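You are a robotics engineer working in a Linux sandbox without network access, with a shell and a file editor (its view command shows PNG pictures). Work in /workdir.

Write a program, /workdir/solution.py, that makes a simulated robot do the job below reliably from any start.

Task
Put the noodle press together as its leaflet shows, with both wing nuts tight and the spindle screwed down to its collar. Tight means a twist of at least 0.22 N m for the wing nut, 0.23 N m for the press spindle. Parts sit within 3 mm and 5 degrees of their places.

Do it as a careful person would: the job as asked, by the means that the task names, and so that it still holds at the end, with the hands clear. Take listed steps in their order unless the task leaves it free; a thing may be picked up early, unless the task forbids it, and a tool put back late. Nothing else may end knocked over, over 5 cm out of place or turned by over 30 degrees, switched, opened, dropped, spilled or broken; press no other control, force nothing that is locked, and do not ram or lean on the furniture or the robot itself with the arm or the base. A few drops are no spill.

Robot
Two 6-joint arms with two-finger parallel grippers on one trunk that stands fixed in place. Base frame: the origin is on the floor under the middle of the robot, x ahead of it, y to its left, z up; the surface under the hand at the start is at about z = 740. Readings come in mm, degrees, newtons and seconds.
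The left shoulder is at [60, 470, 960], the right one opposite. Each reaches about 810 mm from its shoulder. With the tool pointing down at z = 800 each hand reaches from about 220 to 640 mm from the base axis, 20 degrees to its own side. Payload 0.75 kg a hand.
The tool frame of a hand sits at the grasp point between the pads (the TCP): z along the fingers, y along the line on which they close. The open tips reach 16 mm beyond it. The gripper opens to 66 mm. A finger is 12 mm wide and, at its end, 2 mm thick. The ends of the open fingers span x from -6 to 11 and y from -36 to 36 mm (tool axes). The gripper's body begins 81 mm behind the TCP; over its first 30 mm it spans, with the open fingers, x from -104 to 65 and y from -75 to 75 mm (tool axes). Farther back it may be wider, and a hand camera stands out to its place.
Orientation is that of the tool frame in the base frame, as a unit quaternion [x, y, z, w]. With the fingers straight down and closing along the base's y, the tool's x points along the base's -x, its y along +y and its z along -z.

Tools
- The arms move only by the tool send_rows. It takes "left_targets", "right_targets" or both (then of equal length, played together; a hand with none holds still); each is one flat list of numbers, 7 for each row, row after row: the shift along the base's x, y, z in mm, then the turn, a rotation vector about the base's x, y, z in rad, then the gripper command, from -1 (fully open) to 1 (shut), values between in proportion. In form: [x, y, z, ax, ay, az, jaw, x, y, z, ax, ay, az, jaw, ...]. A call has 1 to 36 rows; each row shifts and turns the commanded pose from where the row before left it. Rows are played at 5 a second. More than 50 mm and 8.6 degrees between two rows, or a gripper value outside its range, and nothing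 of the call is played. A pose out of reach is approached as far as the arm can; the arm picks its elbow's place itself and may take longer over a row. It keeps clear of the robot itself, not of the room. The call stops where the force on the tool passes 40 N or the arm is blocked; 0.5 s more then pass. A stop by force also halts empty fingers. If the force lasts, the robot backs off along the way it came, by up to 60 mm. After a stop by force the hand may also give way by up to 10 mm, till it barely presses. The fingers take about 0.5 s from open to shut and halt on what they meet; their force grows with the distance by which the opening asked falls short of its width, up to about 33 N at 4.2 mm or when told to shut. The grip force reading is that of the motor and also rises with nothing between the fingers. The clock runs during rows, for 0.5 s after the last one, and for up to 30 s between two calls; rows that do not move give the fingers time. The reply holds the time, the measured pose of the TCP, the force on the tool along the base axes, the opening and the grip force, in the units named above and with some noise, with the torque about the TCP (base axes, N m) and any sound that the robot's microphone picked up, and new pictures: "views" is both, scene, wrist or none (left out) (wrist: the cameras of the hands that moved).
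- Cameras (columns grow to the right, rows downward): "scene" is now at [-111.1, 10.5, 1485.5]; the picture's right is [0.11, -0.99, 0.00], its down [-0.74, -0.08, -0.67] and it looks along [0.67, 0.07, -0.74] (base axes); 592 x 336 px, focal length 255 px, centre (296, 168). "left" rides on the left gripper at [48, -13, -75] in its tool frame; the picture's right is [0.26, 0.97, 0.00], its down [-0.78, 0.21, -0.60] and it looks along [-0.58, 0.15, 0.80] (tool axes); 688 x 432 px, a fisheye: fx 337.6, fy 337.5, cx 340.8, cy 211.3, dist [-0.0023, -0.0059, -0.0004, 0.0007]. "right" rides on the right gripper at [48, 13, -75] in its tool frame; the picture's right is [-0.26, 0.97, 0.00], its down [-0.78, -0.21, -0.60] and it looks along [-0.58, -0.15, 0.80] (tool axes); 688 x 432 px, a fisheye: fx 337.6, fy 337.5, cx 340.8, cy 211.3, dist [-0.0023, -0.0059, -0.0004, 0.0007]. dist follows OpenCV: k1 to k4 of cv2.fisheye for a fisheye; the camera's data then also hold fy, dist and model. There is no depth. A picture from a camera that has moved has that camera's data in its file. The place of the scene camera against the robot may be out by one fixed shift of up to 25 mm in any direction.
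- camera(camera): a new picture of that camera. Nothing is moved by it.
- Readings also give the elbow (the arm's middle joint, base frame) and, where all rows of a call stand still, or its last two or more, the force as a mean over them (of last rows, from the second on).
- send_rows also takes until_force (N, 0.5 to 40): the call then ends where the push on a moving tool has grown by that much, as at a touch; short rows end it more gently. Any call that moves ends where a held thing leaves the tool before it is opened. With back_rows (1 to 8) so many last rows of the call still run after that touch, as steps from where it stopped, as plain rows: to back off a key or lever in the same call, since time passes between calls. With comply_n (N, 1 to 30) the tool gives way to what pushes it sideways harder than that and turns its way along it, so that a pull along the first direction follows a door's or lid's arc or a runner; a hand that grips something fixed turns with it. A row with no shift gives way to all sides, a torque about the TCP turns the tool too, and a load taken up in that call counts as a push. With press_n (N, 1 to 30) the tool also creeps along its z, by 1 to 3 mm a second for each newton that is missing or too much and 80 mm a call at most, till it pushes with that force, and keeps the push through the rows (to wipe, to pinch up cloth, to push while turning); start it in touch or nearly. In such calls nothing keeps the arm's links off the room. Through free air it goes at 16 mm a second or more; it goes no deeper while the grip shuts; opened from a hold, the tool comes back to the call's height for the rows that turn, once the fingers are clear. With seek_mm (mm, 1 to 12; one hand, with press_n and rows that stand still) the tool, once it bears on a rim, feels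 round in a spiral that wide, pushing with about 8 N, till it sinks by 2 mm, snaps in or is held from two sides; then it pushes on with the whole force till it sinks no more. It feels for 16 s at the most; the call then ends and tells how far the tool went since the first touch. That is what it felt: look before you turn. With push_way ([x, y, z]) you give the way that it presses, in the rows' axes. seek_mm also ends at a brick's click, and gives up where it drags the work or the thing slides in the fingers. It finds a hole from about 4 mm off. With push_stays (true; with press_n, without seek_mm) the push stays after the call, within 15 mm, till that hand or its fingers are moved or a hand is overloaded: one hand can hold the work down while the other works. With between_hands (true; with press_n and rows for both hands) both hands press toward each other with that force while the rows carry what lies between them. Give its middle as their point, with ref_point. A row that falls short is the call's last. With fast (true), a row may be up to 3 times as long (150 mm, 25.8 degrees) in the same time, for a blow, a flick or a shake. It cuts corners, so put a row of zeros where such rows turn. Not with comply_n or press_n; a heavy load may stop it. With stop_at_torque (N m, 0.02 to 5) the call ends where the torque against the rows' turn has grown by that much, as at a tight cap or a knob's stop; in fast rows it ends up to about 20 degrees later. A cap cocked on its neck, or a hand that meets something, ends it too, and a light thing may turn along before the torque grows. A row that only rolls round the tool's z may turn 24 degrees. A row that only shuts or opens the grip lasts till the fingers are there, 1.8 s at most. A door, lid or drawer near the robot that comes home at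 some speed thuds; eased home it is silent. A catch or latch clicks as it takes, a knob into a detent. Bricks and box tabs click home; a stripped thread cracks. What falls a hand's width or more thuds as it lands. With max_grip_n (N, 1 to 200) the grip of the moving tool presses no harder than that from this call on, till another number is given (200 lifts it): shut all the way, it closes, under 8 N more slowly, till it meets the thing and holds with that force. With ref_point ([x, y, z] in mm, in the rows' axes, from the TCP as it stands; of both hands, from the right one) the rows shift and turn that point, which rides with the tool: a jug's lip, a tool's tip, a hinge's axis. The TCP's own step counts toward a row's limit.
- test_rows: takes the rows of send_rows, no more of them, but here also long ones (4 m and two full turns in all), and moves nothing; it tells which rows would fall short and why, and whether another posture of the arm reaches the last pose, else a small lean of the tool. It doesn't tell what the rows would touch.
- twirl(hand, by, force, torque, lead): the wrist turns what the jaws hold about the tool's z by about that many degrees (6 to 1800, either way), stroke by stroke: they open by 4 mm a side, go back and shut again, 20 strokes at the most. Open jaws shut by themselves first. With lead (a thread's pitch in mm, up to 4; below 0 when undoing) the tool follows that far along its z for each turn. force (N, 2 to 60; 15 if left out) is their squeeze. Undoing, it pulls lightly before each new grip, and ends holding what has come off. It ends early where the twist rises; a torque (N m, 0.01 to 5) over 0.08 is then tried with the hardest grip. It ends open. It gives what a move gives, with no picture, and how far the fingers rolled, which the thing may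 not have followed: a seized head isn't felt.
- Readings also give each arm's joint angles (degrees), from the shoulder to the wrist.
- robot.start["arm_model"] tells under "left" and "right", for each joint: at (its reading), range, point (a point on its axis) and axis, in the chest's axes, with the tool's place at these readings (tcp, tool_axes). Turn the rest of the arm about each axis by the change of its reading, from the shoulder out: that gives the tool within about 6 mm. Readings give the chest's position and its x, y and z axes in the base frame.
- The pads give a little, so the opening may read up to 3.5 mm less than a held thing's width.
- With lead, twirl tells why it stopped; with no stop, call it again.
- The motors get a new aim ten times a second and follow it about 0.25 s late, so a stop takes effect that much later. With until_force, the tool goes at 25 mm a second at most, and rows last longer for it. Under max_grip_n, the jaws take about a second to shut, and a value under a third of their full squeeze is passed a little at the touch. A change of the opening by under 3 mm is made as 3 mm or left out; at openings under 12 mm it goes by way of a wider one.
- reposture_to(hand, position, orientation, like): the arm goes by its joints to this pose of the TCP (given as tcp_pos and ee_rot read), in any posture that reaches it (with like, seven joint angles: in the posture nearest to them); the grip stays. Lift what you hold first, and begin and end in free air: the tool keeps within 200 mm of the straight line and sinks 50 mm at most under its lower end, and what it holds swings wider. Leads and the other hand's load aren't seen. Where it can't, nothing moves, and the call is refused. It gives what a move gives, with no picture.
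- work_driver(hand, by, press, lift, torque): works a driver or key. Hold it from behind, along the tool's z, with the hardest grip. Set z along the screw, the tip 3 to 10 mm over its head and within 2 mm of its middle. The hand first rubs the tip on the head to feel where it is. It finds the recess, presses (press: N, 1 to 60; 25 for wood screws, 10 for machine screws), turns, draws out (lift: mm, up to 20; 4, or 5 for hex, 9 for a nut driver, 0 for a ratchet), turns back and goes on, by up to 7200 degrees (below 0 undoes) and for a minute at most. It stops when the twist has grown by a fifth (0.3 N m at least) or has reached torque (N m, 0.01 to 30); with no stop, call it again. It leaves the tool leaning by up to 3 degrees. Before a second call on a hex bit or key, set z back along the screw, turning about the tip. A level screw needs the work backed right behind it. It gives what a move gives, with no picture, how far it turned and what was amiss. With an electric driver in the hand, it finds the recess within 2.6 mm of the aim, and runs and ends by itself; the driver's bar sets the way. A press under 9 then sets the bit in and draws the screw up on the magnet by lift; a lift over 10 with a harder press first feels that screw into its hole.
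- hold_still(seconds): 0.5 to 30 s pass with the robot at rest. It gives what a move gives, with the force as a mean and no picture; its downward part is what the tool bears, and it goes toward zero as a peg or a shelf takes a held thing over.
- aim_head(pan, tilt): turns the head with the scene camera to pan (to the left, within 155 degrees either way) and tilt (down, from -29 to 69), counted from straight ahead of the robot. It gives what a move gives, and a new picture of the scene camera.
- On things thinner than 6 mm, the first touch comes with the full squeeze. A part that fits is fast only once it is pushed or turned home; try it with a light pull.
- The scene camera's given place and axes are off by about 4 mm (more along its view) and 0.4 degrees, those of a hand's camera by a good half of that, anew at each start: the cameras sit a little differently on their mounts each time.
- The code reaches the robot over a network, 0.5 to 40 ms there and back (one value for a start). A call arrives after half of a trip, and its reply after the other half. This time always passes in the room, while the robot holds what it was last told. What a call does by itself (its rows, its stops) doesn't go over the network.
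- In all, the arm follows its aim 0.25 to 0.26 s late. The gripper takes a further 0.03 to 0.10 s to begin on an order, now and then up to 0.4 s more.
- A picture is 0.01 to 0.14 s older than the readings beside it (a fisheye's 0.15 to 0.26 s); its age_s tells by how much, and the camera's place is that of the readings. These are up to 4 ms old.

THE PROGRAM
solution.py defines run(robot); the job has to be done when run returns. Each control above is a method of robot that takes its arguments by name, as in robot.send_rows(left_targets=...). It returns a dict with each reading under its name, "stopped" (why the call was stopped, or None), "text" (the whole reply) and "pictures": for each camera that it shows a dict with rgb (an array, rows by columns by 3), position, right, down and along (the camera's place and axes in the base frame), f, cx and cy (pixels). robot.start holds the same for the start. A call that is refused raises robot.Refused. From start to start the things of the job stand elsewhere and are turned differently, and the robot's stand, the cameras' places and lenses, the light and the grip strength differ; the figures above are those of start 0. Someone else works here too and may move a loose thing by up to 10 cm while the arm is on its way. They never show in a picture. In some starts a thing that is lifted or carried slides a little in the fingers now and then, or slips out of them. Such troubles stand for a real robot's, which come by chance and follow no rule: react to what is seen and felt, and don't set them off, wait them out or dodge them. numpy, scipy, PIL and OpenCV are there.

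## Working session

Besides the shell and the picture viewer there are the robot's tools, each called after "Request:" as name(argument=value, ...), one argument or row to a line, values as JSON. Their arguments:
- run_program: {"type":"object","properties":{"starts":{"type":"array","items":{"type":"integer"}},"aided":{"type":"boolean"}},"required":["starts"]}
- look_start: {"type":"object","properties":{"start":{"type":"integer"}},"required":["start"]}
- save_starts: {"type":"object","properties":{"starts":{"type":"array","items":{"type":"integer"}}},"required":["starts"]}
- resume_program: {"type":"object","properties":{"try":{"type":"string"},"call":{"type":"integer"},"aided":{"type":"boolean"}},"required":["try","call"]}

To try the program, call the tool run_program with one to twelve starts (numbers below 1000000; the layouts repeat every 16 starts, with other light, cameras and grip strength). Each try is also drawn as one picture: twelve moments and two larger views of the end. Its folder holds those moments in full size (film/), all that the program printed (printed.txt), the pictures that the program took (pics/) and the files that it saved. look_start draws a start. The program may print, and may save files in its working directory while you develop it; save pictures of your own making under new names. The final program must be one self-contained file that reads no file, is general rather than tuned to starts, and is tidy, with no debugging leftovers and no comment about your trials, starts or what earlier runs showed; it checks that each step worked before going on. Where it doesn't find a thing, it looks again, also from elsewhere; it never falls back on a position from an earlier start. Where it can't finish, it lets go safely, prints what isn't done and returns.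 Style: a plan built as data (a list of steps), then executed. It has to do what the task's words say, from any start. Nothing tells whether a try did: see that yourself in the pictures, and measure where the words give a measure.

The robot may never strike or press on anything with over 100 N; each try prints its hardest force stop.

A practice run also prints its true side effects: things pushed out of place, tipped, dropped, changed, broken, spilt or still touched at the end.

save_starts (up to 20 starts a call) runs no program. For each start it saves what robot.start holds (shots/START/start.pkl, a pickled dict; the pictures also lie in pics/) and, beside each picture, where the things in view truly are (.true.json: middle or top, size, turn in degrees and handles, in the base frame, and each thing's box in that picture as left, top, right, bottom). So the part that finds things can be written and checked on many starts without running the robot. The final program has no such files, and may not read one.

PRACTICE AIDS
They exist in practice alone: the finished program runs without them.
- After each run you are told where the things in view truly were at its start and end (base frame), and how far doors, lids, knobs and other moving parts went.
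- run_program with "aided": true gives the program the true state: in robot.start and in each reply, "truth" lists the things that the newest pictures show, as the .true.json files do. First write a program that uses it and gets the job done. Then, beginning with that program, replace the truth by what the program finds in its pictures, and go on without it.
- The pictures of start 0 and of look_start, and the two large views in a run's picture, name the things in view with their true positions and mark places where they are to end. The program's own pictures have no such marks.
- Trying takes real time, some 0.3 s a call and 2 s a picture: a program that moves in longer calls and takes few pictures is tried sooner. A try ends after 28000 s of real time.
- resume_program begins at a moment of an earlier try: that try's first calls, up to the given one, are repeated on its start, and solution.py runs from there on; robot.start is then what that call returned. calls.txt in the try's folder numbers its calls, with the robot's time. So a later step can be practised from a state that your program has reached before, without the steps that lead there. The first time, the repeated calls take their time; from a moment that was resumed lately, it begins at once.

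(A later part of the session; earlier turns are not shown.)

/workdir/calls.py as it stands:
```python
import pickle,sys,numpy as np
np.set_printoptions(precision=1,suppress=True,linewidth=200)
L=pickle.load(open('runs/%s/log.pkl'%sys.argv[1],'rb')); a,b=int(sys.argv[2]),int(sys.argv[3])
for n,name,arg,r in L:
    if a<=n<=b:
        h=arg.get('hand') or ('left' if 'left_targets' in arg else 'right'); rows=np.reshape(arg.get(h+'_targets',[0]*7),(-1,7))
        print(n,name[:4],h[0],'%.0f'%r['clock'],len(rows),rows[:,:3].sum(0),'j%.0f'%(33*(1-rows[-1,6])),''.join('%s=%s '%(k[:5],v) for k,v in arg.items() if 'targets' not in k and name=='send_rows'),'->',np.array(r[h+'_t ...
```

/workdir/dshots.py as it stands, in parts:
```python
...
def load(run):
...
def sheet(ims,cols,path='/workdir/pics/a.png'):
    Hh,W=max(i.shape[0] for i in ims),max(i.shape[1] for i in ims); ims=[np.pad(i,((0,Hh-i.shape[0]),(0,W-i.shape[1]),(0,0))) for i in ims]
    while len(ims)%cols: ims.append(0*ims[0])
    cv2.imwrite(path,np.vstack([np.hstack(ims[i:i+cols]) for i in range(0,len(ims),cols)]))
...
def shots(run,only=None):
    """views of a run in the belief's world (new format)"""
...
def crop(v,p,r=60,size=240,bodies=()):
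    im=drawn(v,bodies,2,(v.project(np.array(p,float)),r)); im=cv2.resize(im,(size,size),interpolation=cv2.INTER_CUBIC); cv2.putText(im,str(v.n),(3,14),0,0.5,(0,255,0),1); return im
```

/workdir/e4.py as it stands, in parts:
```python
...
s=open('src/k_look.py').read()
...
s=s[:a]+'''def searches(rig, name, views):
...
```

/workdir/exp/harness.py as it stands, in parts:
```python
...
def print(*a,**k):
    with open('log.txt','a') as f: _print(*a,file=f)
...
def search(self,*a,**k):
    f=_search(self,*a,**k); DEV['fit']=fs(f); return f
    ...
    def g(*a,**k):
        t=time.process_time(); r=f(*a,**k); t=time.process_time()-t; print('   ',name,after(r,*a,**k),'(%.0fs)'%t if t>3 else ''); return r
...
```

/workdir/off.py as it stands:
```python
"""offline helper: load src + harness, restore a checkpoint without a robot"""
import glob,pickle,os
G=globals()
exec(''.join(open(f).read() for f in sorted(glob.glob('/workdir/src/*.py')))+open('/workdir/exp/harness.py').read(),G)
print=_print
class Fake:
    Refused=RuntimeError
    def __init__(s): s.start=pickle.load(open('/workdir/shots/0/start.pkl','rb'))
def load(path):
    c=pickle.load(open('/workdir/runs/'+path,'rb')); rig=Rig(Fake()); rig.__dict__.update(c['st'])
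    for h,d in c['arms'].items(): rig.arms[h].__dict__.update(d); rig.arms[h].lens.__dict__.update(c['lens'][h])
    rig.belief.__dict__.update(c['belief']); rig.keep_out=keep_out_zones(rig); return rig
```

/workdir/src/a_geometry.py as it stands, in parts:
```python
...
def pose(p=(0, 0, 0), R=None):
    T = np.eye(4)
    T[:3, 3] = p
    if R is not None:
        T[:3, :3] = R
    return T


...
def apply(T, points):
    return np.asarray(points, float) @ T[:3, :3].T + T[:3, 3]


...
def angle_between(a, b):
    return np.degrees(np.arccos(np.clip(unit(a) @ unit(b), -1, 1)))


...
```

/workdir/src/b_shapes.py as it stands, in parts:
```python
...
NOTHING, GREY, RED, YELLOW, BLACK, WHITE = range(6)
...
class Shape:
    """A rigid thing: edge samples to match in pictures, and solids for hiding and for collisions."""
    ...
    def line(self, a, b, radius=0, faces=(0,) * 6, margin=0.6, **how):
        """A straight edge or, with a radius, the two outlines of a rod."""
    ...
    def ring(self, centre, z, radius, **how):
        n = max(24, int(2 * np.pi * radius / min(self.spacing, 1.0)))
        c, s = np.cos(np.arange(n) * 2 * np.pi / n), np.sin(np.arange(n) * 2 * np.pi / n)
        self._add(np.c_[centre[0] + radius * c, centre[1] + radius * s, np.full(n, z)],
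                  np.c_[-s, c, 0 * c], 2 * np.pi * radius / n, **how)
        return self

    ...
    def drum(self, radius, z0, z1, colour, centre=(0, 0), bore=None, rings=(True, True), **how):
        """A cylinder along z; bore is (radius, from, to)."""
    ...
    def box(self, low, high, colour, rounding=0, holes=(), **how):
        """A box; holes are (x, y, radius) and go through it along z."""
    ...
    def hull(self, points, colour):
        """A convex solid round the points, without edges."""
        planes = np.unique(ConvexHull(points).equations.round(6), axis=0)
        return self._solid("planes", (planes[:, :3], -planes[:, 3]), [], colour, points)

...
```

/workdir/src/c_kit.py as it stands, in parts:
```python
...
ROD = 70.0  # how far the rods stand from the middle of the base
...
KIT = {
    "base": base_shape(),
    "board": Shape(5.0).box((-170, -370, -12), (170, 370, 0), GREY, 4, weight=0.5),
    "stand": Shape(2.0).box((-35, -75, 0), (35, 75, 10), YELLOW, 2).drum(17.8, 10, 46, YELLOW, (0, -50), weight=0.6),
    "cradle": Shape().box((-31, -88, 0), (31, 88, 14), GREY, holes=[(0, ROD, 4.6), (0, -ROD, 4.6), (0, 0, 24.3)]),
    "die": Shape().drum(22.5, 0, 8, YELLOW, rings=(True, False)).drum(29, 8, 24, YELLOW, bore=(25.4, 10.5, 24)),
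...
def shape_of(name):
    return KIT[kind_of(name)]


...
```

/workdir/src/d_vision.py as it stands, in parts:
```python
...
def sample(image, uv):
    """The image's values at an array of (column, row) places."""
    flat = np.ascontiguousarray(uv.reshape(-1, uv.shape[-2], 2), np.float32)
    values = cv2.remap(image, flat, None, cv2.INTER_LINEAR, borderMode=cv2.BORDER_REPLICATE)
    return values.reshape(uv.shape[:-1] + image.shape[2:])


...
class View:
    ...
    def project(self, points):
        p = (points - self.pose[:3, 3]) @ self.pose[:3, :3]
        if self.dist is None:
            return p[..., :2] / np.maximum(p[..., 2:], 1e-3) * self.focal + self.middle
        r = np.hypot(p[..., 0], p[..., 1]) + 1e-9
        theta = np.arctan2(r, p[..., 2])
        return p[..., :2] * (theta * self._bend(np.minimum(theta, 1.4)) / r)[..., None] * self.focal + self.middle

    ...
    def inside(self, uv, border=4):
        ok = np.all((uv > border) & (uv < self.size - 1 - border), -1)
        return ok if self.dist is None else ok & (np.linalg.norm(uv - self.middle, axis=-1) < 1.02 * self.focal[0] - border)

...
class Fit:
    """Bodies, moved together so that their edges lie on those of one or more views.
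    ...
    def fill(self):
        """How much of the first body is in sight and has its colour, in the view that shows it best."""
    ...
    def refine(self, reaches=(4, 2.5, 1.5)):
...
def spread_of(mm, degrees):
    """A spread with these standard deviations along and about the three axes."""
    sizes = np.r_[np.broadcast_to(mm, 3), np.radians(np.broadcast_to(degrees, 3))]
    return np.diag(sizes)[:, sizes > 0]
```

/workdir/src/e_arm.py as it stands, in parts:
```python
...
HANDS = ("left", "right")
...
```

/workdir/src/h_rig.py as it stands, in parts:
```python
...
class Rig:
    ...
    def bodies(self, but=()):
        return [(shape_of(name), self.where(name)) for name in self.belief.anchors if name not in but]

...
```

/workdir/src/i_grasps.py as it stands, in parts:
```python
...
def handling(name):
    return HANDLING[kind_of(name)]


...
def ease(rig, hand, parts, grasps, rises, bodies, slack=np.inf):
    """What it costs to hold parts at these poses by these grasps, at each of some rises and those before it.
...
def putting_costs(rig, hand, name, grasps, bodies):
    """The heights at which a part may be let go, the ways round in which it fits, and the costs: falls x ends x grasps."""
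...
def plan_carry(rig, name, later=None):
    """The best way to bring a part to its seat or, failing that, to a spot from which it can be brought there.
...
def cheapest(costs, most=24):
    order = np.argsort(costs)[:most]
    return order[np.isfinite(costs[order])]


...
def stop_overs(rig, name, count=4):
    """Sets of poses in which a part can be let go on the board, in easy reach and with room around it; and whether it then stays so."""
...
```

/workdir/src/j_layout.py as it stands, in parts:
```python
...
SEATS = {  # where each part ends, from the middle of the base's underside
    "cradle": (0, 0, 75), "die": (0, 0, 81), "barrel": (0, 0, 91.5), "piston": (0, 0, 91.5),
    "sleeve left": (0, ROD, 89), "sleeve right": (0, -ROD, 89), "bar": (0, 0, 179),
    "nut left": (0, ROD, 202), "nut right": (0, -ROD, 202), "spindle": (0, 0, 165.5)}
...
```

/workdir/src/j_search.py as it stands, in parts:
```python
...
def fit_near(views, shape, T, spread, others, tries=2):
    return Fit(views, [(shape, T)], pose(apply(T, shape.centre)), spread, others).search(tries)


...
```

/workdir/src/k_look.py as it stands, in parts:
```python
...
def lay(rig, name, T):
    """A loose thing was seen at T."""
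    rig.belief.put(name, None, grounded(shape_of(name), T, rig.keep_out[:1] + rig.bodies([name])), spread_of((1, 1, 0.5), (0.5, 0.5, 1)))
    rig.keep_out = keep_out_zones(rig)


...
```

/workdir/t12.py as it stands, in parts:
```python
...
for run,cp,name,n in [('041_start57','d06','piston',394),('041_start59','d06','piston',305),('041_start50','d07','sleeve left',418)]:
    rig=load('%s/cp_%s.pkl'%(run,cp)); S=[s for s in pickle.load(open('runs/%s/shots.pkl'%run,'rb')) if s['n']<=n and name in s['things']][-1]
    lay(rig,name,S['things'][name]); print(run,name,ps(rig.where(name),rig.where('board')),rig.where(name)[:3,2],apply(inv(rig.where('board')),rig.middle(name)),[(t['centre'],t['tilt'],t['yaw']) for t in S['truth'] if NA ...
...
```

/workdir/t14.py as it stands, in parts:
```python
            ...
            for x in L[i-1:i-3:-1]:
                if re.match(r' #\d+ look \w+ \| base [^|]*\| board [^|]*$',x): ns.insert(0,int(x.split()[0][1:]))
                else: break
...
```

```bash
cd /workdir && sed -n 39,110p src/b_shapes.py; python3 - <<'E'
import json,glob
f=glob.glob('shots/0/**/*scene*.true.json',recursive=True)[0]; T=json.load(open(f)); T=T if isinstance(T,list) else T['things']
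print([(t['name'],t['size']) for t in T])
E
cat > t16.py <<'E'
from dshots import *
V=shots('043_start66',[115,119,130]); W=shots('043_start73',list(range(60,112)))
ims=[crop(v,apply(v.things['die'],12*Z),85 if v.n!=130 else 100,440) for v in V.values()]
c=sorted([v for v in W.values() if 'die' in v.things and v.owner!='scene' and v.inside(v.project(v.things['die'][:3,3]),70)],key=lambda v:np.linalg.norm(v.pose[:3,3]-v.things['die'][:3,3]))
ims+=[crop(v,apply(v.things['die'],12*Z),110,440) for v in c[1:6:2]]
sheet(ims,3)
E
python3 t16.py
```

```text
    def _add(self, points, tangents, length, radius=0, faces=(0,) * 6, weight=1.0):
        block = np.zeros((len(points), 15))
        block[:, :3], block[:, 3:6], block[:, 6], block[:, 7] = points, tangents, length, radius
        block[:, 8:14], block[:, 14] = faces, weight
        self.samples = np.vstack([self.samples, block])

    def line(self, a, b, radius=0, faces=(0,) * 6, margin=0.6, **how):
        """A straight edge or, with a radius, the two outlines of a rod."""
        a, b = np.array(a, float), np.array(b, float)
        length = np.linalg.norm(b - a)
        n = max(2, int(length / self.spacing))
        points = a + np.linspace(margin, length - margin, n)[:, None] * unit(b - a)
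        for side in ([1, -1] if radius else [0]):
            self._add(points, unit(b - a), length / n, side * radius, faces, **how)

    def ring(self, centre, z, radius, **how):
        n = max(24, int(2 * np.pi * radius / min(self.spacing, 1.0)))
        c, s = np.cos(np.arange(n) * 2 * np.pi / n), np.sin(np.arange(n) * 2 * np.pi / n)
        self._add(np.c_[centre[0] + radius * c, centre[1] + radius * s, np.full(n, z)],
                  np.c_[-s, c, 0 * c], 2 * np.pi * radius / n, **how)
        return self

    def _solid(self, kind, data, holes, colour, corners):
        self.solids.append((kind, data, holes, colour))
        self.corners = np.vstack([self.corners, corners])
        self.centre = (self.corners.min(0) + self.corners.max(0)) / 2
        self.radius = np.linalg.norm(self.corners - self.centre, axis=1).max()
        self.colour = self.solids[0][3]
        return self

    def drum(self, radius, z0, z1, colour, centre=(0, 0), bore=None, rings=(True, True), **how):
        """A cylinder along z; bore is (radius, from, to)."""
        self.line((*centre, z0), (*centre, z1), radius, **how)
        for z, shown in zip((z0, z1), rings):
            if shown:
                self.ring(centre, z, radius, **how)
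        holes = []
        if bore:
            holes = [(centre, bore[0], bore[1] - 5 * (bore[1] <= z0), bore[2] + 5 * (bore[2] >= z1))]
            for z in bore[1:]:
                self.ring(centre, z, bore[0], **how)
        corners = [(centre[0] + radius * np.cos(a), centre[1] + radius * np.sin(a), z)
                   for a in np.arange(8) * np.pi / 4 for z in (z0, z1)]
        return self._solid("drum", (centre, radius, z0, z1), holes, colour, corners)

    def box(self, low, high, colour, rounding=0, holes=(), **how):
        """A box; holes are (x, y, radius) and go through it along z."""
        ends = np.array([low, high], float)
        normals, offsets = [*np.eye(3), *-np.eye(3)], [*ends[1], *-ends[0]]
        for k in range(3):
            i, j = (k + 1) % 3, (k + 2) % 3
            for si in (0, 1):
                for sj in (0, 1):
                    ni, nj = np.eye(3)[i] * (2 * si - 1), np.eye(3)[j] * (2 * sj - 1)
                    edge = np.zeros((2, 3))
                    edge[:, i], edge[:, j], edge[:, k] = ends[si, i], ends[sj, j], ends[:, k]
                    self.line(*(edge - rounding * (ni + nj)), rounding, (*ni, *nj), 0.6 + rounding, **how)
                    if rounding:
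                        normals.append(unit(ni + nj))
                        offsets.append(normals[-1] @ edge[0] - 0.6 * rounding)
        for x, y, radius in holes:
            for z in ends[:, 2]:
                self.ring((x, y), z, radius, weight=2.0)
        holes = [((x, y), radius, low[2] - 5, high[2] + 5) for x, y, radius in holes]
        corners = [(x, y, z) for x in ends[:, 0] for y in ends[:, 1] for z in ends[:, 2]]
        return self._solid("planes", (np.array(normals), np.array(offsets)), holes, colour, corners)

    def hull(self, points, colour):
        """A convex solid round the points, without edges."""
        planes = np.unique(ConvexHull(points).equations.round(6), axis=0)
        return self._solid("planes", (planes[:, :3], -planes[:, 3]), [], colour, points)
Traceback (most recent call last):
  File "<stdin>", line 3, in <module>
KeyError: 'size'
```

View /workdir/pics/a.png

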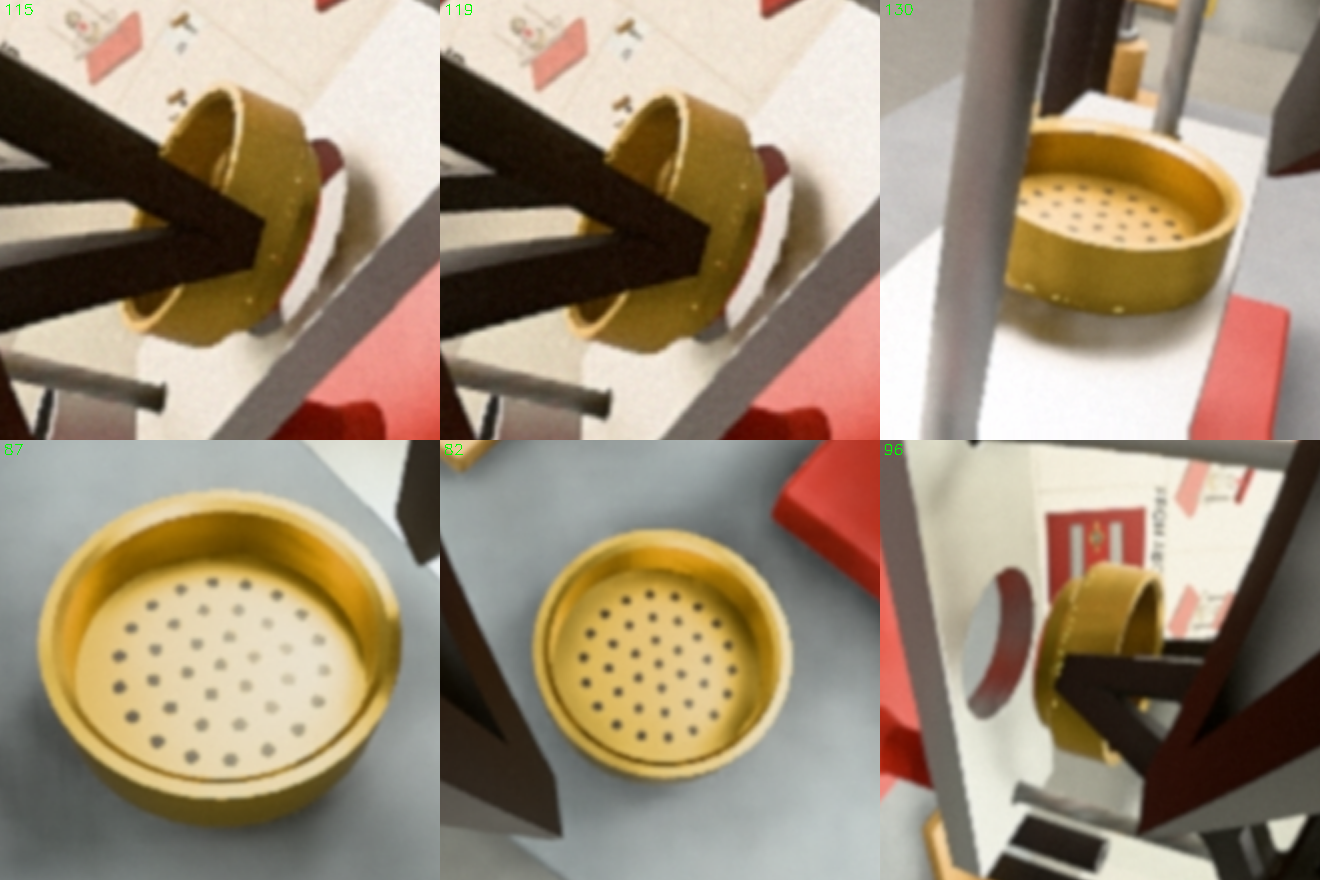

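```bash
cd /workdir && cat > tune.py <<'E'
from dshots import *
import sys,random
np.set_printoptions(precision=2)
def nut(p):
    shape=Shape(0.7).drum(p[0],p[1],p[2],YELLOW,bore=(p[3],p[1],p[2]))
    outline=np.array([(p[0]-.3,p[4]),(p[5],p[6]),(p[7],p[8]),(p[9],p[8]),(p[0]-.3,p[10])])
    for side in (1,-1):
        faces=[np.c_[side*outline[:,0],np.full(5,y),outline[:,1]] for y in (p[11],-p[11])]; shape.hull(np.vstack(faces),YELLOW)
        for face in faces:
            for a,b in zip(face,face[1:]): shape.line(a,b)
        for a,b in zip(faces[0][1:4],faces[1][1:4]): shape.line(a,b)
    return shape
def base(p):
    shape=Shape(2.0).box((-p[0],-p[1],p[2]),(p[0],p[1],p[3]),RED,p[4])
    for y in (ROD,-ROD):
        shape.drum(p[5],p[6],p[7],RED,(0,y),rings=(False,True),weight=0.6); shape.ring((0,y),p[3],p[8],weight=0.6); shape.drum(p[9],p[7],p[10],GREY,(0,y),rings=(False,True))
    return shape
M={'die':(lambda p:Shape().drum(p[0],p[1],p[3],YELLOW,rings=(True,False)).drum(p[2],p[3],p[4],YELLOW,bore=(p[5],p[6],p[4])),[22.5,0,29,8,24,25.4,10.5]),
'cradle':(lambda p:Shape().box((-p[0],-p[1],p[2]),(p[0],p[1],p[3]),GREY,holes=[(0,ROD,p[4]),(0,-ROD,p[4]),(0,0,p[5])]),[31,88,0,14,4.6,24.3]),
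'bar':(lambda p:Shape().box((-p[0],-p[1],p[2]),(p[0],p[1],p[3]),RED,holes=[(0,ROD,p[4]),(0,-ROD,p[4]),(0,0,p[5])]),[16,88,0,16,4.5,6]),
'barrel':(lambda p:Shape().drum(p[0],p[1],p[2],GREY,bore=(p[3],p[1],p[2])),[24.4,0,75,21.4]),
'sleeve':(lambda p:Shape().drum(p[0],p[1],p[2],BLACK,bore=(p[3],p[1],p[2])),[10.7,0,90,5.1]),
'spindle':(lambda p:Shape().box((-p[0],-p[1],p[2]),(p[0],p[1],p[3]),YELLOW,p[4]).drum(p[5],p[6],p[7],GREY).drum(p[8],p[9],p[2],GREY,rings=(True,False)),[8,34,64.5,82,5,8.7,36,43,5.8,0]),
'nut':(nut,[9,.5,12.25,5.1,3.6,19.75,9.5,19.75,22,12,15,2]),'base':(base,[60,105,0,18.4,3.3,10.8,24.4,75,15.8,3.8,210])}
import re
def cases(kind,n=54):
    out=[]; random.seed(1); runs=sorted(glob.glob('runs/04[03]_*')+glob.glob('runs/039_*'))
    for run in runs:
        c=[(int(l.split()[0][1:]),m.group(1)) for l in open(run+'/log.txt') if ' look ' in l and 'scene' not in l for m in [re.search(r'\| (%s(?: left| right)?) 0\.[3-9]\d/\d+ z[\d.]+(?! NO)( |$)'%kind,l)] if m]
        c=random.sample(c,min(len(c),n//len(runs)))
        if not c: continue
        V=shots(run[5:],[x[0] for x in c])
        out+=[(V[k],V[k].things[nm],[(shape_of(o),T) for o,T in V[k].things.items() if o!=nm]) for k,nm in c if k in V]
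    return out
def score(shape,C):
    F=[Fit([v],[(shape,T)],pose(apply(T,shape.centre)),spread_of(1.5,1.5),o).refine((2.5,1.5)) for v,T,o in C]
    return np.mean([f.share for f in F])
if __name__=='__main__':
  for kind in sys.argv[1:]:
    make,p=M[kind]; p=np.array(p,float); C=cases(kind); best=s0=score(make(p),C); p0=p.copy()
    for step in (0.8,0.4,0.4,0.2):
        for k in range(len(p)):
            for d in (step,-step):
                moved=False
                while True:
                    q=p.copy(); q[k]+=d; s=score(make(q),C)
                    if s<best+0.0015: break
                    p,best,moved=q,s,True
                if moved: break
    print(kind,len(C),'%.3f -> %.3f'%(s0,best),p0,p,flush=True)
E
time (timeout 560 python3 tune.py die spindle cradle barrel & timeout 560 python3 tune.py nut base bar sleeve; wait)
```

```text
die 51 0.457 -> 0.468 [22.5  0.  29.   8.  24.  25.4 10.5] [22.9  0.4 29.   8.  23.6 25.4 10.1]
nut 42 0.476 -> 0.505 [ 9.    0.5  12.25  5.1   3.6  19.75  9.5  19.75 22.   12.   15.    2.  ] [ 8.8   0.7  12.45  4.7   4.   19.35  9.5  19.75 22.   12.   15.4   1.6 ]
spindle 34 0.477 -> 0.509 [ 8.  34.  64.5 82.   5.   8.7 36.  43.   5.8  0. ] [ 8.  34.  64.1 81.6  5.8 10.3 36.8 43.   5.   0.8]
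cradle 51 0.628 -> 0.645 [31.  88.   0.  14.   4.6 24.3] [30.8 88.   0.8 14.   4.6 24.3]
base 52 0.683 -> 0.695 [ 60.  105.    0.   18.4   3.3  10.8  24.4  75.   15.8   3.8 210. ] [ 60.  105.    0.8  18.8   3.3  10.8  24.4  75.   15.8   3.8 208.4]
barrel 48 0.577 -> 0.624 [24.4  0.  75.  21.4] [24.6  0.  74.2 22. ]
bar 42 0.622 -> 0.645 [16.  88.   0.  16.   4.5  6. ] [16.2 88.2  0.4 16.   4.9  6.2]
sleeve 42 0.669 -> 0.687 [10.7  0.  90.   5.1] [10.7  0.  90.4  5.5]
real	1m39.736s
user	2m59.664s
sys	0m1.140s
```

```bash
cd /workdir && grep -h -A8 "PLAN spindle.* w17" runs/04*/log.txt | grep "take width"; cat > t17.py <<'E'
from dshots import *
R=[r for r in pickle.load(open('s1.pkl','rb'))+pickle.load(open('s2.pkl','rb')) if r[1]=='die']
def die(w,wi=1):
    s=Shape().drum(22.9,0,8,YELLOW,rings=(True,False)).drum(29,8,23.7,YELLOW,bore=(25.4,10.5,23.7)); S=s.samples
    S[(np.abs(S[:,2]-10.5)<.01)&(S[:,7]==0),14]=w; return s
C=[]
for run,name,ns,failed,tr,_ in R:
    for v in shots(run,ns).values(): C.append((v,np.linalg.norm(tr)<5))
np.set_printoptions(precision=0)
for label,shape in (('old',KIT['die']),('w1',die(1)),('w.3',die(.3)),('w0',die(0))):
  for lat in (0.8,1.6):
    o=[]
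    for v,ok in C:
        seat=v.things['base']@pose(SEATS['die']); f=fit_near([v],shape,seat,spread_of((lat,lat,7),(2,2,.5)),[(shape_of(n),T) for n,T in v.things.items() if n!='die']); o.append((ok,100*f.share,100*f.fill()))
    o=np.array(o); g,b=o[o[:,0]>0],o[o[:,0]==0]; print(label,lat,'good',np.sort(g[:,1])[[0,1,2,3,4,len(g)//2]],'fill',g[:,2].min().round(),'bad',np.sort(b[:,1])[-3:],b[:,2].max().round())
E
python3 t17.py; grep -n "STEP 10" -A150 runs/043_start70/log.txt | grep -v "settle" | sed 's/| board [^|]*//' | cut -c1-190 | awk 'NR>12 && NR<75'
```

```text
    take width 20.1 grip off [0.9 0.  2. ] [ 0.  -0.1  0. ] 
    take width 21.1 grip off [-1.7  0.   1.4] [ 0.  -0.2  0. ] 
old 0.8 good [23. 25. 26. 27. 29. 38.] fill 53.0 bad [15. 16. 16.] 97.0
old 1.6 good [24. 25. 29. 30. 30. 38.] fill 51.0 bad [20. 21. 22.] 97.0
w1 0.8 good [25. 26. 28. 29. 29. 39.] fill 54.0 bad [15. 20. 20.] 98.0
w1 1.6 good [25. 25. 26. 33. 33. 40.] fill 53.0 bad [21. 21. 23.] 97.0
w.3 0.8 good [23. 24. 24. 27. 27. 39.] fill 54.0 bad [14. 14. 20.] 98.0
w.3 1.6 good [24. 25. 27. 31. 31. 40.] fill 53.0 bad [22. 22. 22.] 97.0
w0 0.8 good [23. 24. 24. 27. 28. 39.] fill 54.0 bad [14. 17. 20.] 97.0
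w0 1.6 good [25. 25. 26. 30. 31. 41.] fill 53.0 bad [20. 22. 23.] 98.0
280- #351 look right | base 0.74/121 z1.3 
281-    lay nut left at[372 -87 761] t90 err[-0.   0.4  1.1] y-125 t90 dz3.0 
282-    examine nut left True 
283-    plan_carry PLAN nut left l 1.8 fall0 pt[ 0 -6 16] w39 take 49/153 put 42/160 
284- #355 look left | base 0.52/168 z1.6 | nut left 0.50/79 z1.1 at[371 -86 761] t90 err[-1.4  0.9  0.7] y-125 t90
285- #357 look left | base 0.40/111 z0.6 | nut left 0.54/113 z2.0 at[371 -87 760] t90 err[-0.6  0.5 -0. ] y-125 t90
287-    take width 39.3 grip off [ 1.5  0.  -3. ] [-0.   0.9  0. ] 
288- #369 look left | base 0.61/57 z0.4 | nut left 0.47/101 z2.5 at[506   9 991] t3 err[ 0.9  0.  -1.3] y59 t2
289- #372 look right | base 0.47/41 z0.6 | nut left 0.44/26 z0.3 at[506   9 991] t3 err[-0.   0.1 -0.9] y59 t2
290- #375 look right | base 0.50/25 z0.8 NO | nut left 0.44/54 z0.4 at[506   9 991] t2 err[-0.  -0.1 -0.8] y59 t2
291- #377 look right | base 0.47/22 z0.8 NO | nut left 0.43/52 z0.4 at[506   9 991] t2 err[-0.  -0.1 -0.8] y59 t2
293- #380 look right | base 0.48/20 z0.7 NO | nut left 0.44/53 z0.4 at[508  10 978] t0 err[ 0.6  0.  -1.2] y59 t0
294-    line_up [-0.2  0.2 12.6] [ 0. -0. -0.] doubt 0.59 
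295- #382 look right | base 0.51/13 z0.5 NO | nut left 0.36/42 z0.3 at[507  10 964] t0 err[ 0.3  0.  -0.7] y59 t0
296-    enter True feel=False off [-0.1 -0.  -1. ] [ 0.2  0.2 -0.1] 
297-    lower [-0.1 -0.  -1. ] [ 0.2  0.2 -0.1] 
298- #388 look left | base 0.75/104 z0.7 
299-    seen_in_seat nut left [-0.1 -0.1 -1.1] [ 0.1  0.1 57.3] at[508  10 964] t0 err[ 1.   0.1 -0.8] y59 t0 
300- #391 look left | base 0.47/39 z0.5 | nut left 0.33/55 z0.7 at[508  10 964] t0 err[ 0.8  0.2 -0.9] y59 t0
302-    approach left tilt 22 roll -105.5 tq -0.06 w34 tool [-9.8  8.5 30. ] F[-7.  7. -4.] 
303-    engage True roll -105.5 tq -0.01 w26 tool [ 1.9 -0.5  0.8] F[ 7. -7.  2.] 
304-      roll True roll 125.4 tq 0.12 w26 tool [-2.6 -1.3  6.6] F[-8.  7. -2.]
305-    engage True roll -124.7 tq 0.02 w26 tool [ 0.7 -0.3  4.1] F[-1.  0.  0.] 
306-      roll True roll 125.1 tq 0.15 w25 tool [-1.9 -0.9  3.2] F[-9.  9. -4.]
307-    engage True roll -124.7 tq 0.04 w26 tool [ 0.6 -1.9 -1.5] F[-4.  3. -2.] 
308-      roll True roll 125.1 tq 0.12 w25 tool [ 0.4 -0.8  1.8] F[ 2. -2.  2.]
309-    engage True roll -124.9 tq 0.08 w26 tool [ 1.4  0.2 -0.2] F[-8.  8. -3.] 
310-      roll True roll 125.1 tq 0.16 w26 tool [-1.7 -1.5  2.2] F[-2.  1. -1.]
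311-    engage True roll -124.8 tq 0.07 w26 tool [-0.  -2.4  0.8] F[ 6. -8.  3.] 
312-      roll True roll 125.1 tq 0.17 w25 tool [31.6 27.9  1. ] F[15. -3.  6.]
313-    engage True roll -124.9 tq 0.06 w26 tool [ 0.8 -2.9 -5.9] F[ 9. -8.  1.] 
314-      roll True roll 125.2 tq 0.11 w26 tool [ 1.3 -0.8 -7. ] F[ 2. -4. -1.]
315-    engage True roll -124.9 tq 0.04 w26 tool [ 1.2 -1.  -1.1] F[ 8. -9.  2.] 
316-      roll True roll 124.9 tq 0.07 w26 tool [ 1.9 -0.3  5.9] F[ 2. -4.  2.]
317-    engage True roll -125.1 tq 0.02 w26 tool [ 1.1 -1.2  0.8] F[ 6. -6.  1.] 
318-      roll True roll 125.0 tq 0.09 w26 tool [1.6 0.9 3.2] F[-0. -0. -1.]
319-    engage True roll -125.0 tq -0.00 w26 tool [-0.8  0.5  1.9] F[-4.  5. -2.] 
320-      roll True roll 124.9 tq 0.11 w26 tool [2.  0.4 3.2] F[ 4. -3.  2.]
321-    engage True roll -125.0 tq 0.02 w26 tool [ 0.4 -0.7 -5.3] F[ 7. -7.  1.] 
322-      roll True roll 125.0 tq 0.09 w26 tool [ 1.   0.9 -5.1] F[-2.  4. -3.]
323-    engage True roll -125.0 tq -0.02 w26 tool [-0.9  0.6 -2.2] F[-4.  4. -4.] 
324-      roll True roll 124.8 tq 0.07 w26 tool [ 0.   1.4 -0.7] F[-6.  5. -4.]
325-    engage True roll -125.2 tq 0.02 w26 tool [-0.8  0.7  6.7] F[-5.  6. -2.] 
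326-      roll True roll 125.0 tq 0.11 w26 tool [ 0.8  1.  -1.9] F[ 11. -10.   2.]
327-    engage True roll -125.2 tq 0.02 w26 tool [ 0.5 -0.5 -5.6] F[ 12. -11.   2.] 
328-      roll True roll 125.2 tq 0.08 w26 tool [2.2 0.  3.3] F[ 7. -6.  3.]
329-    engage True roll -125.1 tq -0.01 w26 tool [-0.4  0.9  6.2] F[-8.  7. -4.] 
330-      roll True roll 125.0 tq 0.09 w26 tool [1.  1.9 3.8] F[-6.  7. -4.]
331-    engage True roll -124.8 tq 0.01 w26 tool [ 0.6 -0.3 -4.9] F[-1.  2. -1.] 
332-      roll True roll 125.2 tq 0.11 w26 tool [ 2.3  0.3 -4.1] F[ 10. -11.   2.]
333-    engage True roll -125.0 tq -0.03 w26 tool [ 0.6 -0.1 -2.4] F[ 11. -11.   3.] 
334-      roll True roll 125.0 tq 0.06 w26 tool [ 1.5  0.9 -2.3] F[ 11. -10.   2.]
335-    engage True roll -125.0 tq 0.03 w26 tool [-0.2 -0.   4.2] F[-2.  1. -1.] 
336-      roll True roll 125.2 tq 0.09 w26 tool [ 1.2  0.9 -0.7] F[ 4. -4. -0.]
337- #497 look left | base 0.07/12 z0.6 NO 
338- #499 look left | base 0.02/3 z0.2 NO 
339-    seen_in_seat nut left None lost 
340- #501 look left | base 0.04/9 z0.4 NO 
341- #504 look right | base 0.05/8 z0.3 NO 
342- #506 look scene | base 0.14/8 z0.1 NO 
343-    hunt nut left -17/0.12[524 -21 849] -17/0.12[524 -21 849] (5s)
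344- #509 look right | base 0.02/3 z0.1 NO 
```

```bash
cd /workdir && python3 calls.py 043_start65 331 339; python3 calls.py 043_start65 361 366; python3 calls.py 043_start65 389 393;python3 calls.py 043_start65 417 421; python3 calls.py 043_start65 443 449; python3 - <<'E'
import re,glob
from collections import Counter
for f in sorted(glob.glob('runs/0[34][0139]_*/log.txt')):
    o=[]
    for l in open(f):
        m=re.search(r'#(\d+) look (\w+) \| base ([\d.]+)/(\d+) z[\d.]+ NO',l)
        if m and 0<float(m[3])<0.27 and int(m[4])/float(m[3])>60: o.append('%s:%s/%s'%(m[1],m[3],m[4]))
    if o: print(f[5:16],len(o),o[:8])
E
cat > t16.py <<'E'
from dshots import *
V=shots('043_start65',list(range(325,460)))
c=[v for v in V.values() if 'nut left' in v.things and np.linalg.norm(v.pose[:3,3]-v.things['nut left'][:3,3])<150]
sheet([crop(v,apply(v.things['nut left'],10*Z),130,300) for v in c[:6]],3)
E
python3 t16.py
```

```text
331 send r 1013 10 [-0.5 -1.8 -1.8] j42  -> [232.9 -15.5 786.9] F [-1  2  1] w 41.8 
332 send r 1014 5 [ 0.1  0.1 -9. ] j42  -> [235.  -15.9 779.1] F [1 0 3] w 41.8 
333 send r 1016 5 [ 0.   0.1 -3.5] j42  -> [235.1 -15.8 775.8] F [1 0 3] w 41.8 
334 send r 1017 5 [ 0.   0.  -3.4] j42  -> [235.1 -16.1 772.1] F [1 0 2] w 41.8 
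335 send r 1019 5 [ 0.   0.1 -3.4] j42  -> [235.  -15.7 769.5] F [0 0 4] w 41.8 
336 send r 1025 3 [0. 0. 0.] j0 max_g=6  -> [235.  -15.4 769.5] F [1 0 5] w 38.1 
337 send r 1026 3 [0. 0. 0.] j0 max_g=12  -> [235.  -15.3 769.5] F [1 2 7] w 37.2 
338 send r 1028 6 [ 2.4  8.1 48.5] j0  -> [234.9 -15.5 800. ] F [ 2  2 -4] w 15.8 
339 send r 1032 22 [  77.6 -151.7    5.1] j0  -> [ 311.1 -160.3  814.6] F [ 3  6 -2] w 0.0 
361 send r 1124 5 [ 0.   0.  -3.5] j42  -> [231.2 -14.3 773.3] F [-1 -2  3] w 41.6 
362 send r 1125 5 [-0.1  0.  -3.5] j42  -> [231.1 -14.2 770.4] F [-1 -3  3] w 41.6 
363 send r 1127 5 [ 0.   0.  -3.4] j42  -> [231.6 -12.8 769.6] F [-1 -3  5] w 41.6 
364 send r 1133 3 [0. 0. 0.] j0 max_g=6  -> [231.7 -10.7 769.7] F [0 1 7] w 28.4 
365 send r 1134 3 [0. 0. 0.] j0 max_g=12  -> [231.6 -10.8 769.8] F [-1 -2  8] w 27.7 
366 send r 1136 6 [ 3.4  9.2 49.3] j0  -> [230.8 -10.7 801. ] F [-1 -1 -4] w 0.7 
389 send r 1221 5 [ 0.   0.  -3.5] j42  -> [236.8 -13.8 771.7] F [-1  0  2] w 42.0 
390 send r 1223 5 [-0.1  0.  -3.4] j42  -> [237.6 -12.9 770.3] F [0 0 5] w 42.0 
391 send r 1228 3 [0. 0. 0.] j0 max_g=6  -> [237.8 -12.4 770.3] F [-1 -1  8] w 29.5 
392 send r 1230 3 [0. 0. 0.] j0 max_g=12  -> [237.8 -11.9 770.5] F [1 4 9] w 29.3 
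393 send r 1231 6 [ 2.   9.5 49.4] j0  -> [238.7 -11.2 800.2] F [ 1 -1 -3] w 2.6 
417 send r 1326 5 [ 0.   0.  -3.5] j42  -> [239.3 -14.3 770.9] F [2 2 2] w 41.8 
418 send r 1328 5 [-0.1  0.  -3.4] j42  -> [239.1 -14.4 769.8] F [ 0 -1  5] w 41.8 
419 send r 1334 3 [0. 0. 0.] j0 max_g=6  -> [238.9 -13.4 769.5] F [ 0 -2  7] w 29.7 
420 send r 1335 3 [0. 0. 0.] j0 max_g=12  -> [238.7 -13.5 769.9] F [ 0 -2  8] w 28.4 
421 send r 1337 6 [ 3.1  8.  48.9] j0  -> [238.7 -12.8 800.4] F [ 0  0 -3] w 8.6 
443 send r 1422 5 [ 0.  -0.1 -3.5] j42  -> [244.8 -15.7 773.5] F [ 0 -1  2] w 42.0 
444 send r 1424 5 [-0.1  0.  -3.5] j42  -> [246.6 -16.6 770.9] F [-1 -5  5] w 42.2 
445 send r 1425 5 [ 0.   0.  -3.4] j42  -> [247.9 -16.7 769.6] F [-2 -5  6] w 42.2 
446 send r 1431 3 [0. 0. 0.] j0 max_g=6  -> [248.2 -15.8 769.2] F [-1 -3  7] w 25.7 
447 send r 1432 3 [0. 0. 0.] j0 max_g=12  -> [247.8 -16.6 767.7] F [-2 -4  3] w 18.0 
448 send r 1435 6 [ 4.5  5.8 46.2] j0  -> [247.8 -14.9 799.2] F [ 2  4 -4] w 15.6 
449 send r 1442 32 [   5.2 -212.    15.6] j0  -> [ 255.  -169.8  821. ] F [-2 -1  0] w 0.0 stopped in row 28 (right hand): the held thing lef
043_start70 22 ['497:0.07/12', '499:0.02/3', '501:0.04/9', '504:0.05/8', '509:0.02/3', '511:0.01/1', '515:0.06/8', '517:0.09/18']
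```

View /workdir/pics/a.png

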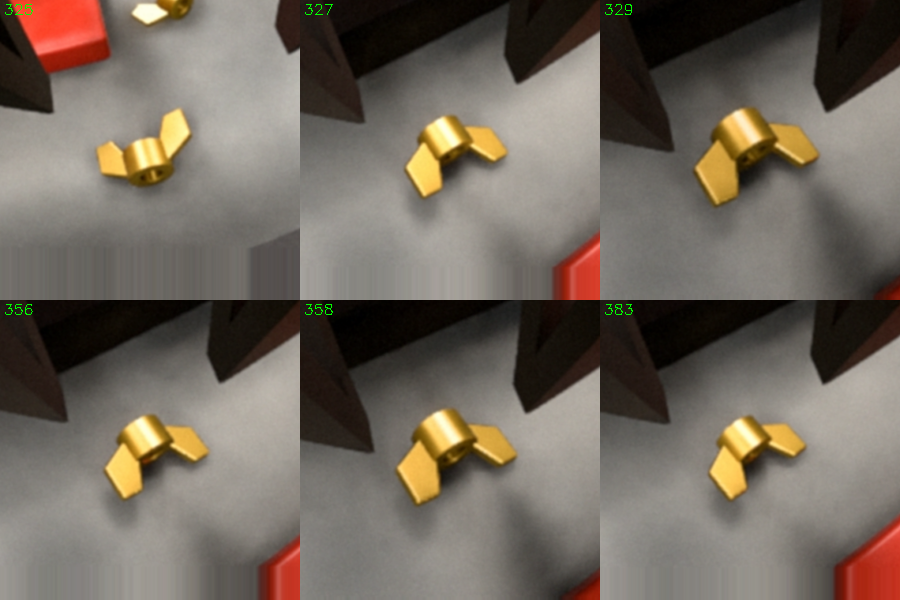

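```bash
cd /workdir && cat > t18.py <<'E'
from off import *
run,name='043_start65','nut left'
rig=load(run+'/cp_10.pkl'); S=[s for s in pickle.load(open('runs/%s/shots.pkl'%run,'rb')) if s['n']==327][0]
lay(rig,name,S['things'][name]); plan_carry(rig,name)
how=handling(name); bodies=rig.keep_out+rig.bodies([name])
oc={h:putting_costs(rig,h,name,how.grasps,bodies)[2].min((0,1)) for h in HANDS}
for h in HANDS: print(h,np.isfinite(oc[h]).sum(),max(angle_between(g['tool'][:3,2],-Z) for g in how.grasps[np.isfinite(oc[h])]),max(angle_between(g['tool'][:3,2],-Z) for g in how.grasps[cheapest(oc[h]+how.grasps['cost'],100)]))
for rests,steady in stop_overs(rig,name):
    alike=(rests[:,None]@how.likes).reshape(-1,4,4)
    print(rests[0,:3,3].round(),len(rests),[(ease(rig,h,alike,how.grasps,(50,0),bodies)[-1]+oc[h]+how.grasps['cost']).min().round(1) for h in HANDS])
E
python3 t18.py
```

```text
    lay nut left at[239 -20 761] t90 dz0.2 
    plan_carry PLAN nut left l 2.4 fall0 pt[ 0 -6 16] w39 take 12/63 put 84/56 (3s)
left 332 84.00000000000001 65.0
right 177 84.00000000000001 84.00000000000001
[235. -31. 751.] 24 [np.float64(0.4), np.float64(0.6)]
[235. -19. 761.] 24 [np.float64(1.3), np.float64(1.1)]
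[224. -31. 761.] 24 [np.float64(inf), np.float64(inf)]
[234.  49. 751.] 24 [np.float64(0.4), np.float64(inf)]
[234.  61. 761.] 24 [np.float64(1.4), np.float64(1.5)]
[223.  49. 761.] 24 [np.float64(inf), np.float64(inf)]
[ 251. -111.  751.] 24 [np.float64(0.5), np.float64(0.6)]
[251. -99. 761.] 24 [np.float64(1.2), np.float64(1.0)]
[ 240. -111.  761.] 24 [np.float64(inf), np.float64(inf)]
[ 312. -170.  751.] 24 [np.float64(0.5), np.float64(0.6)]
[ 312. -159.  761.] 24 [np.float64(1.1), np.float64(1.0)]
[ 301. -170.  761.] 24 [np.float64(inf), np.float64(inf)]
```

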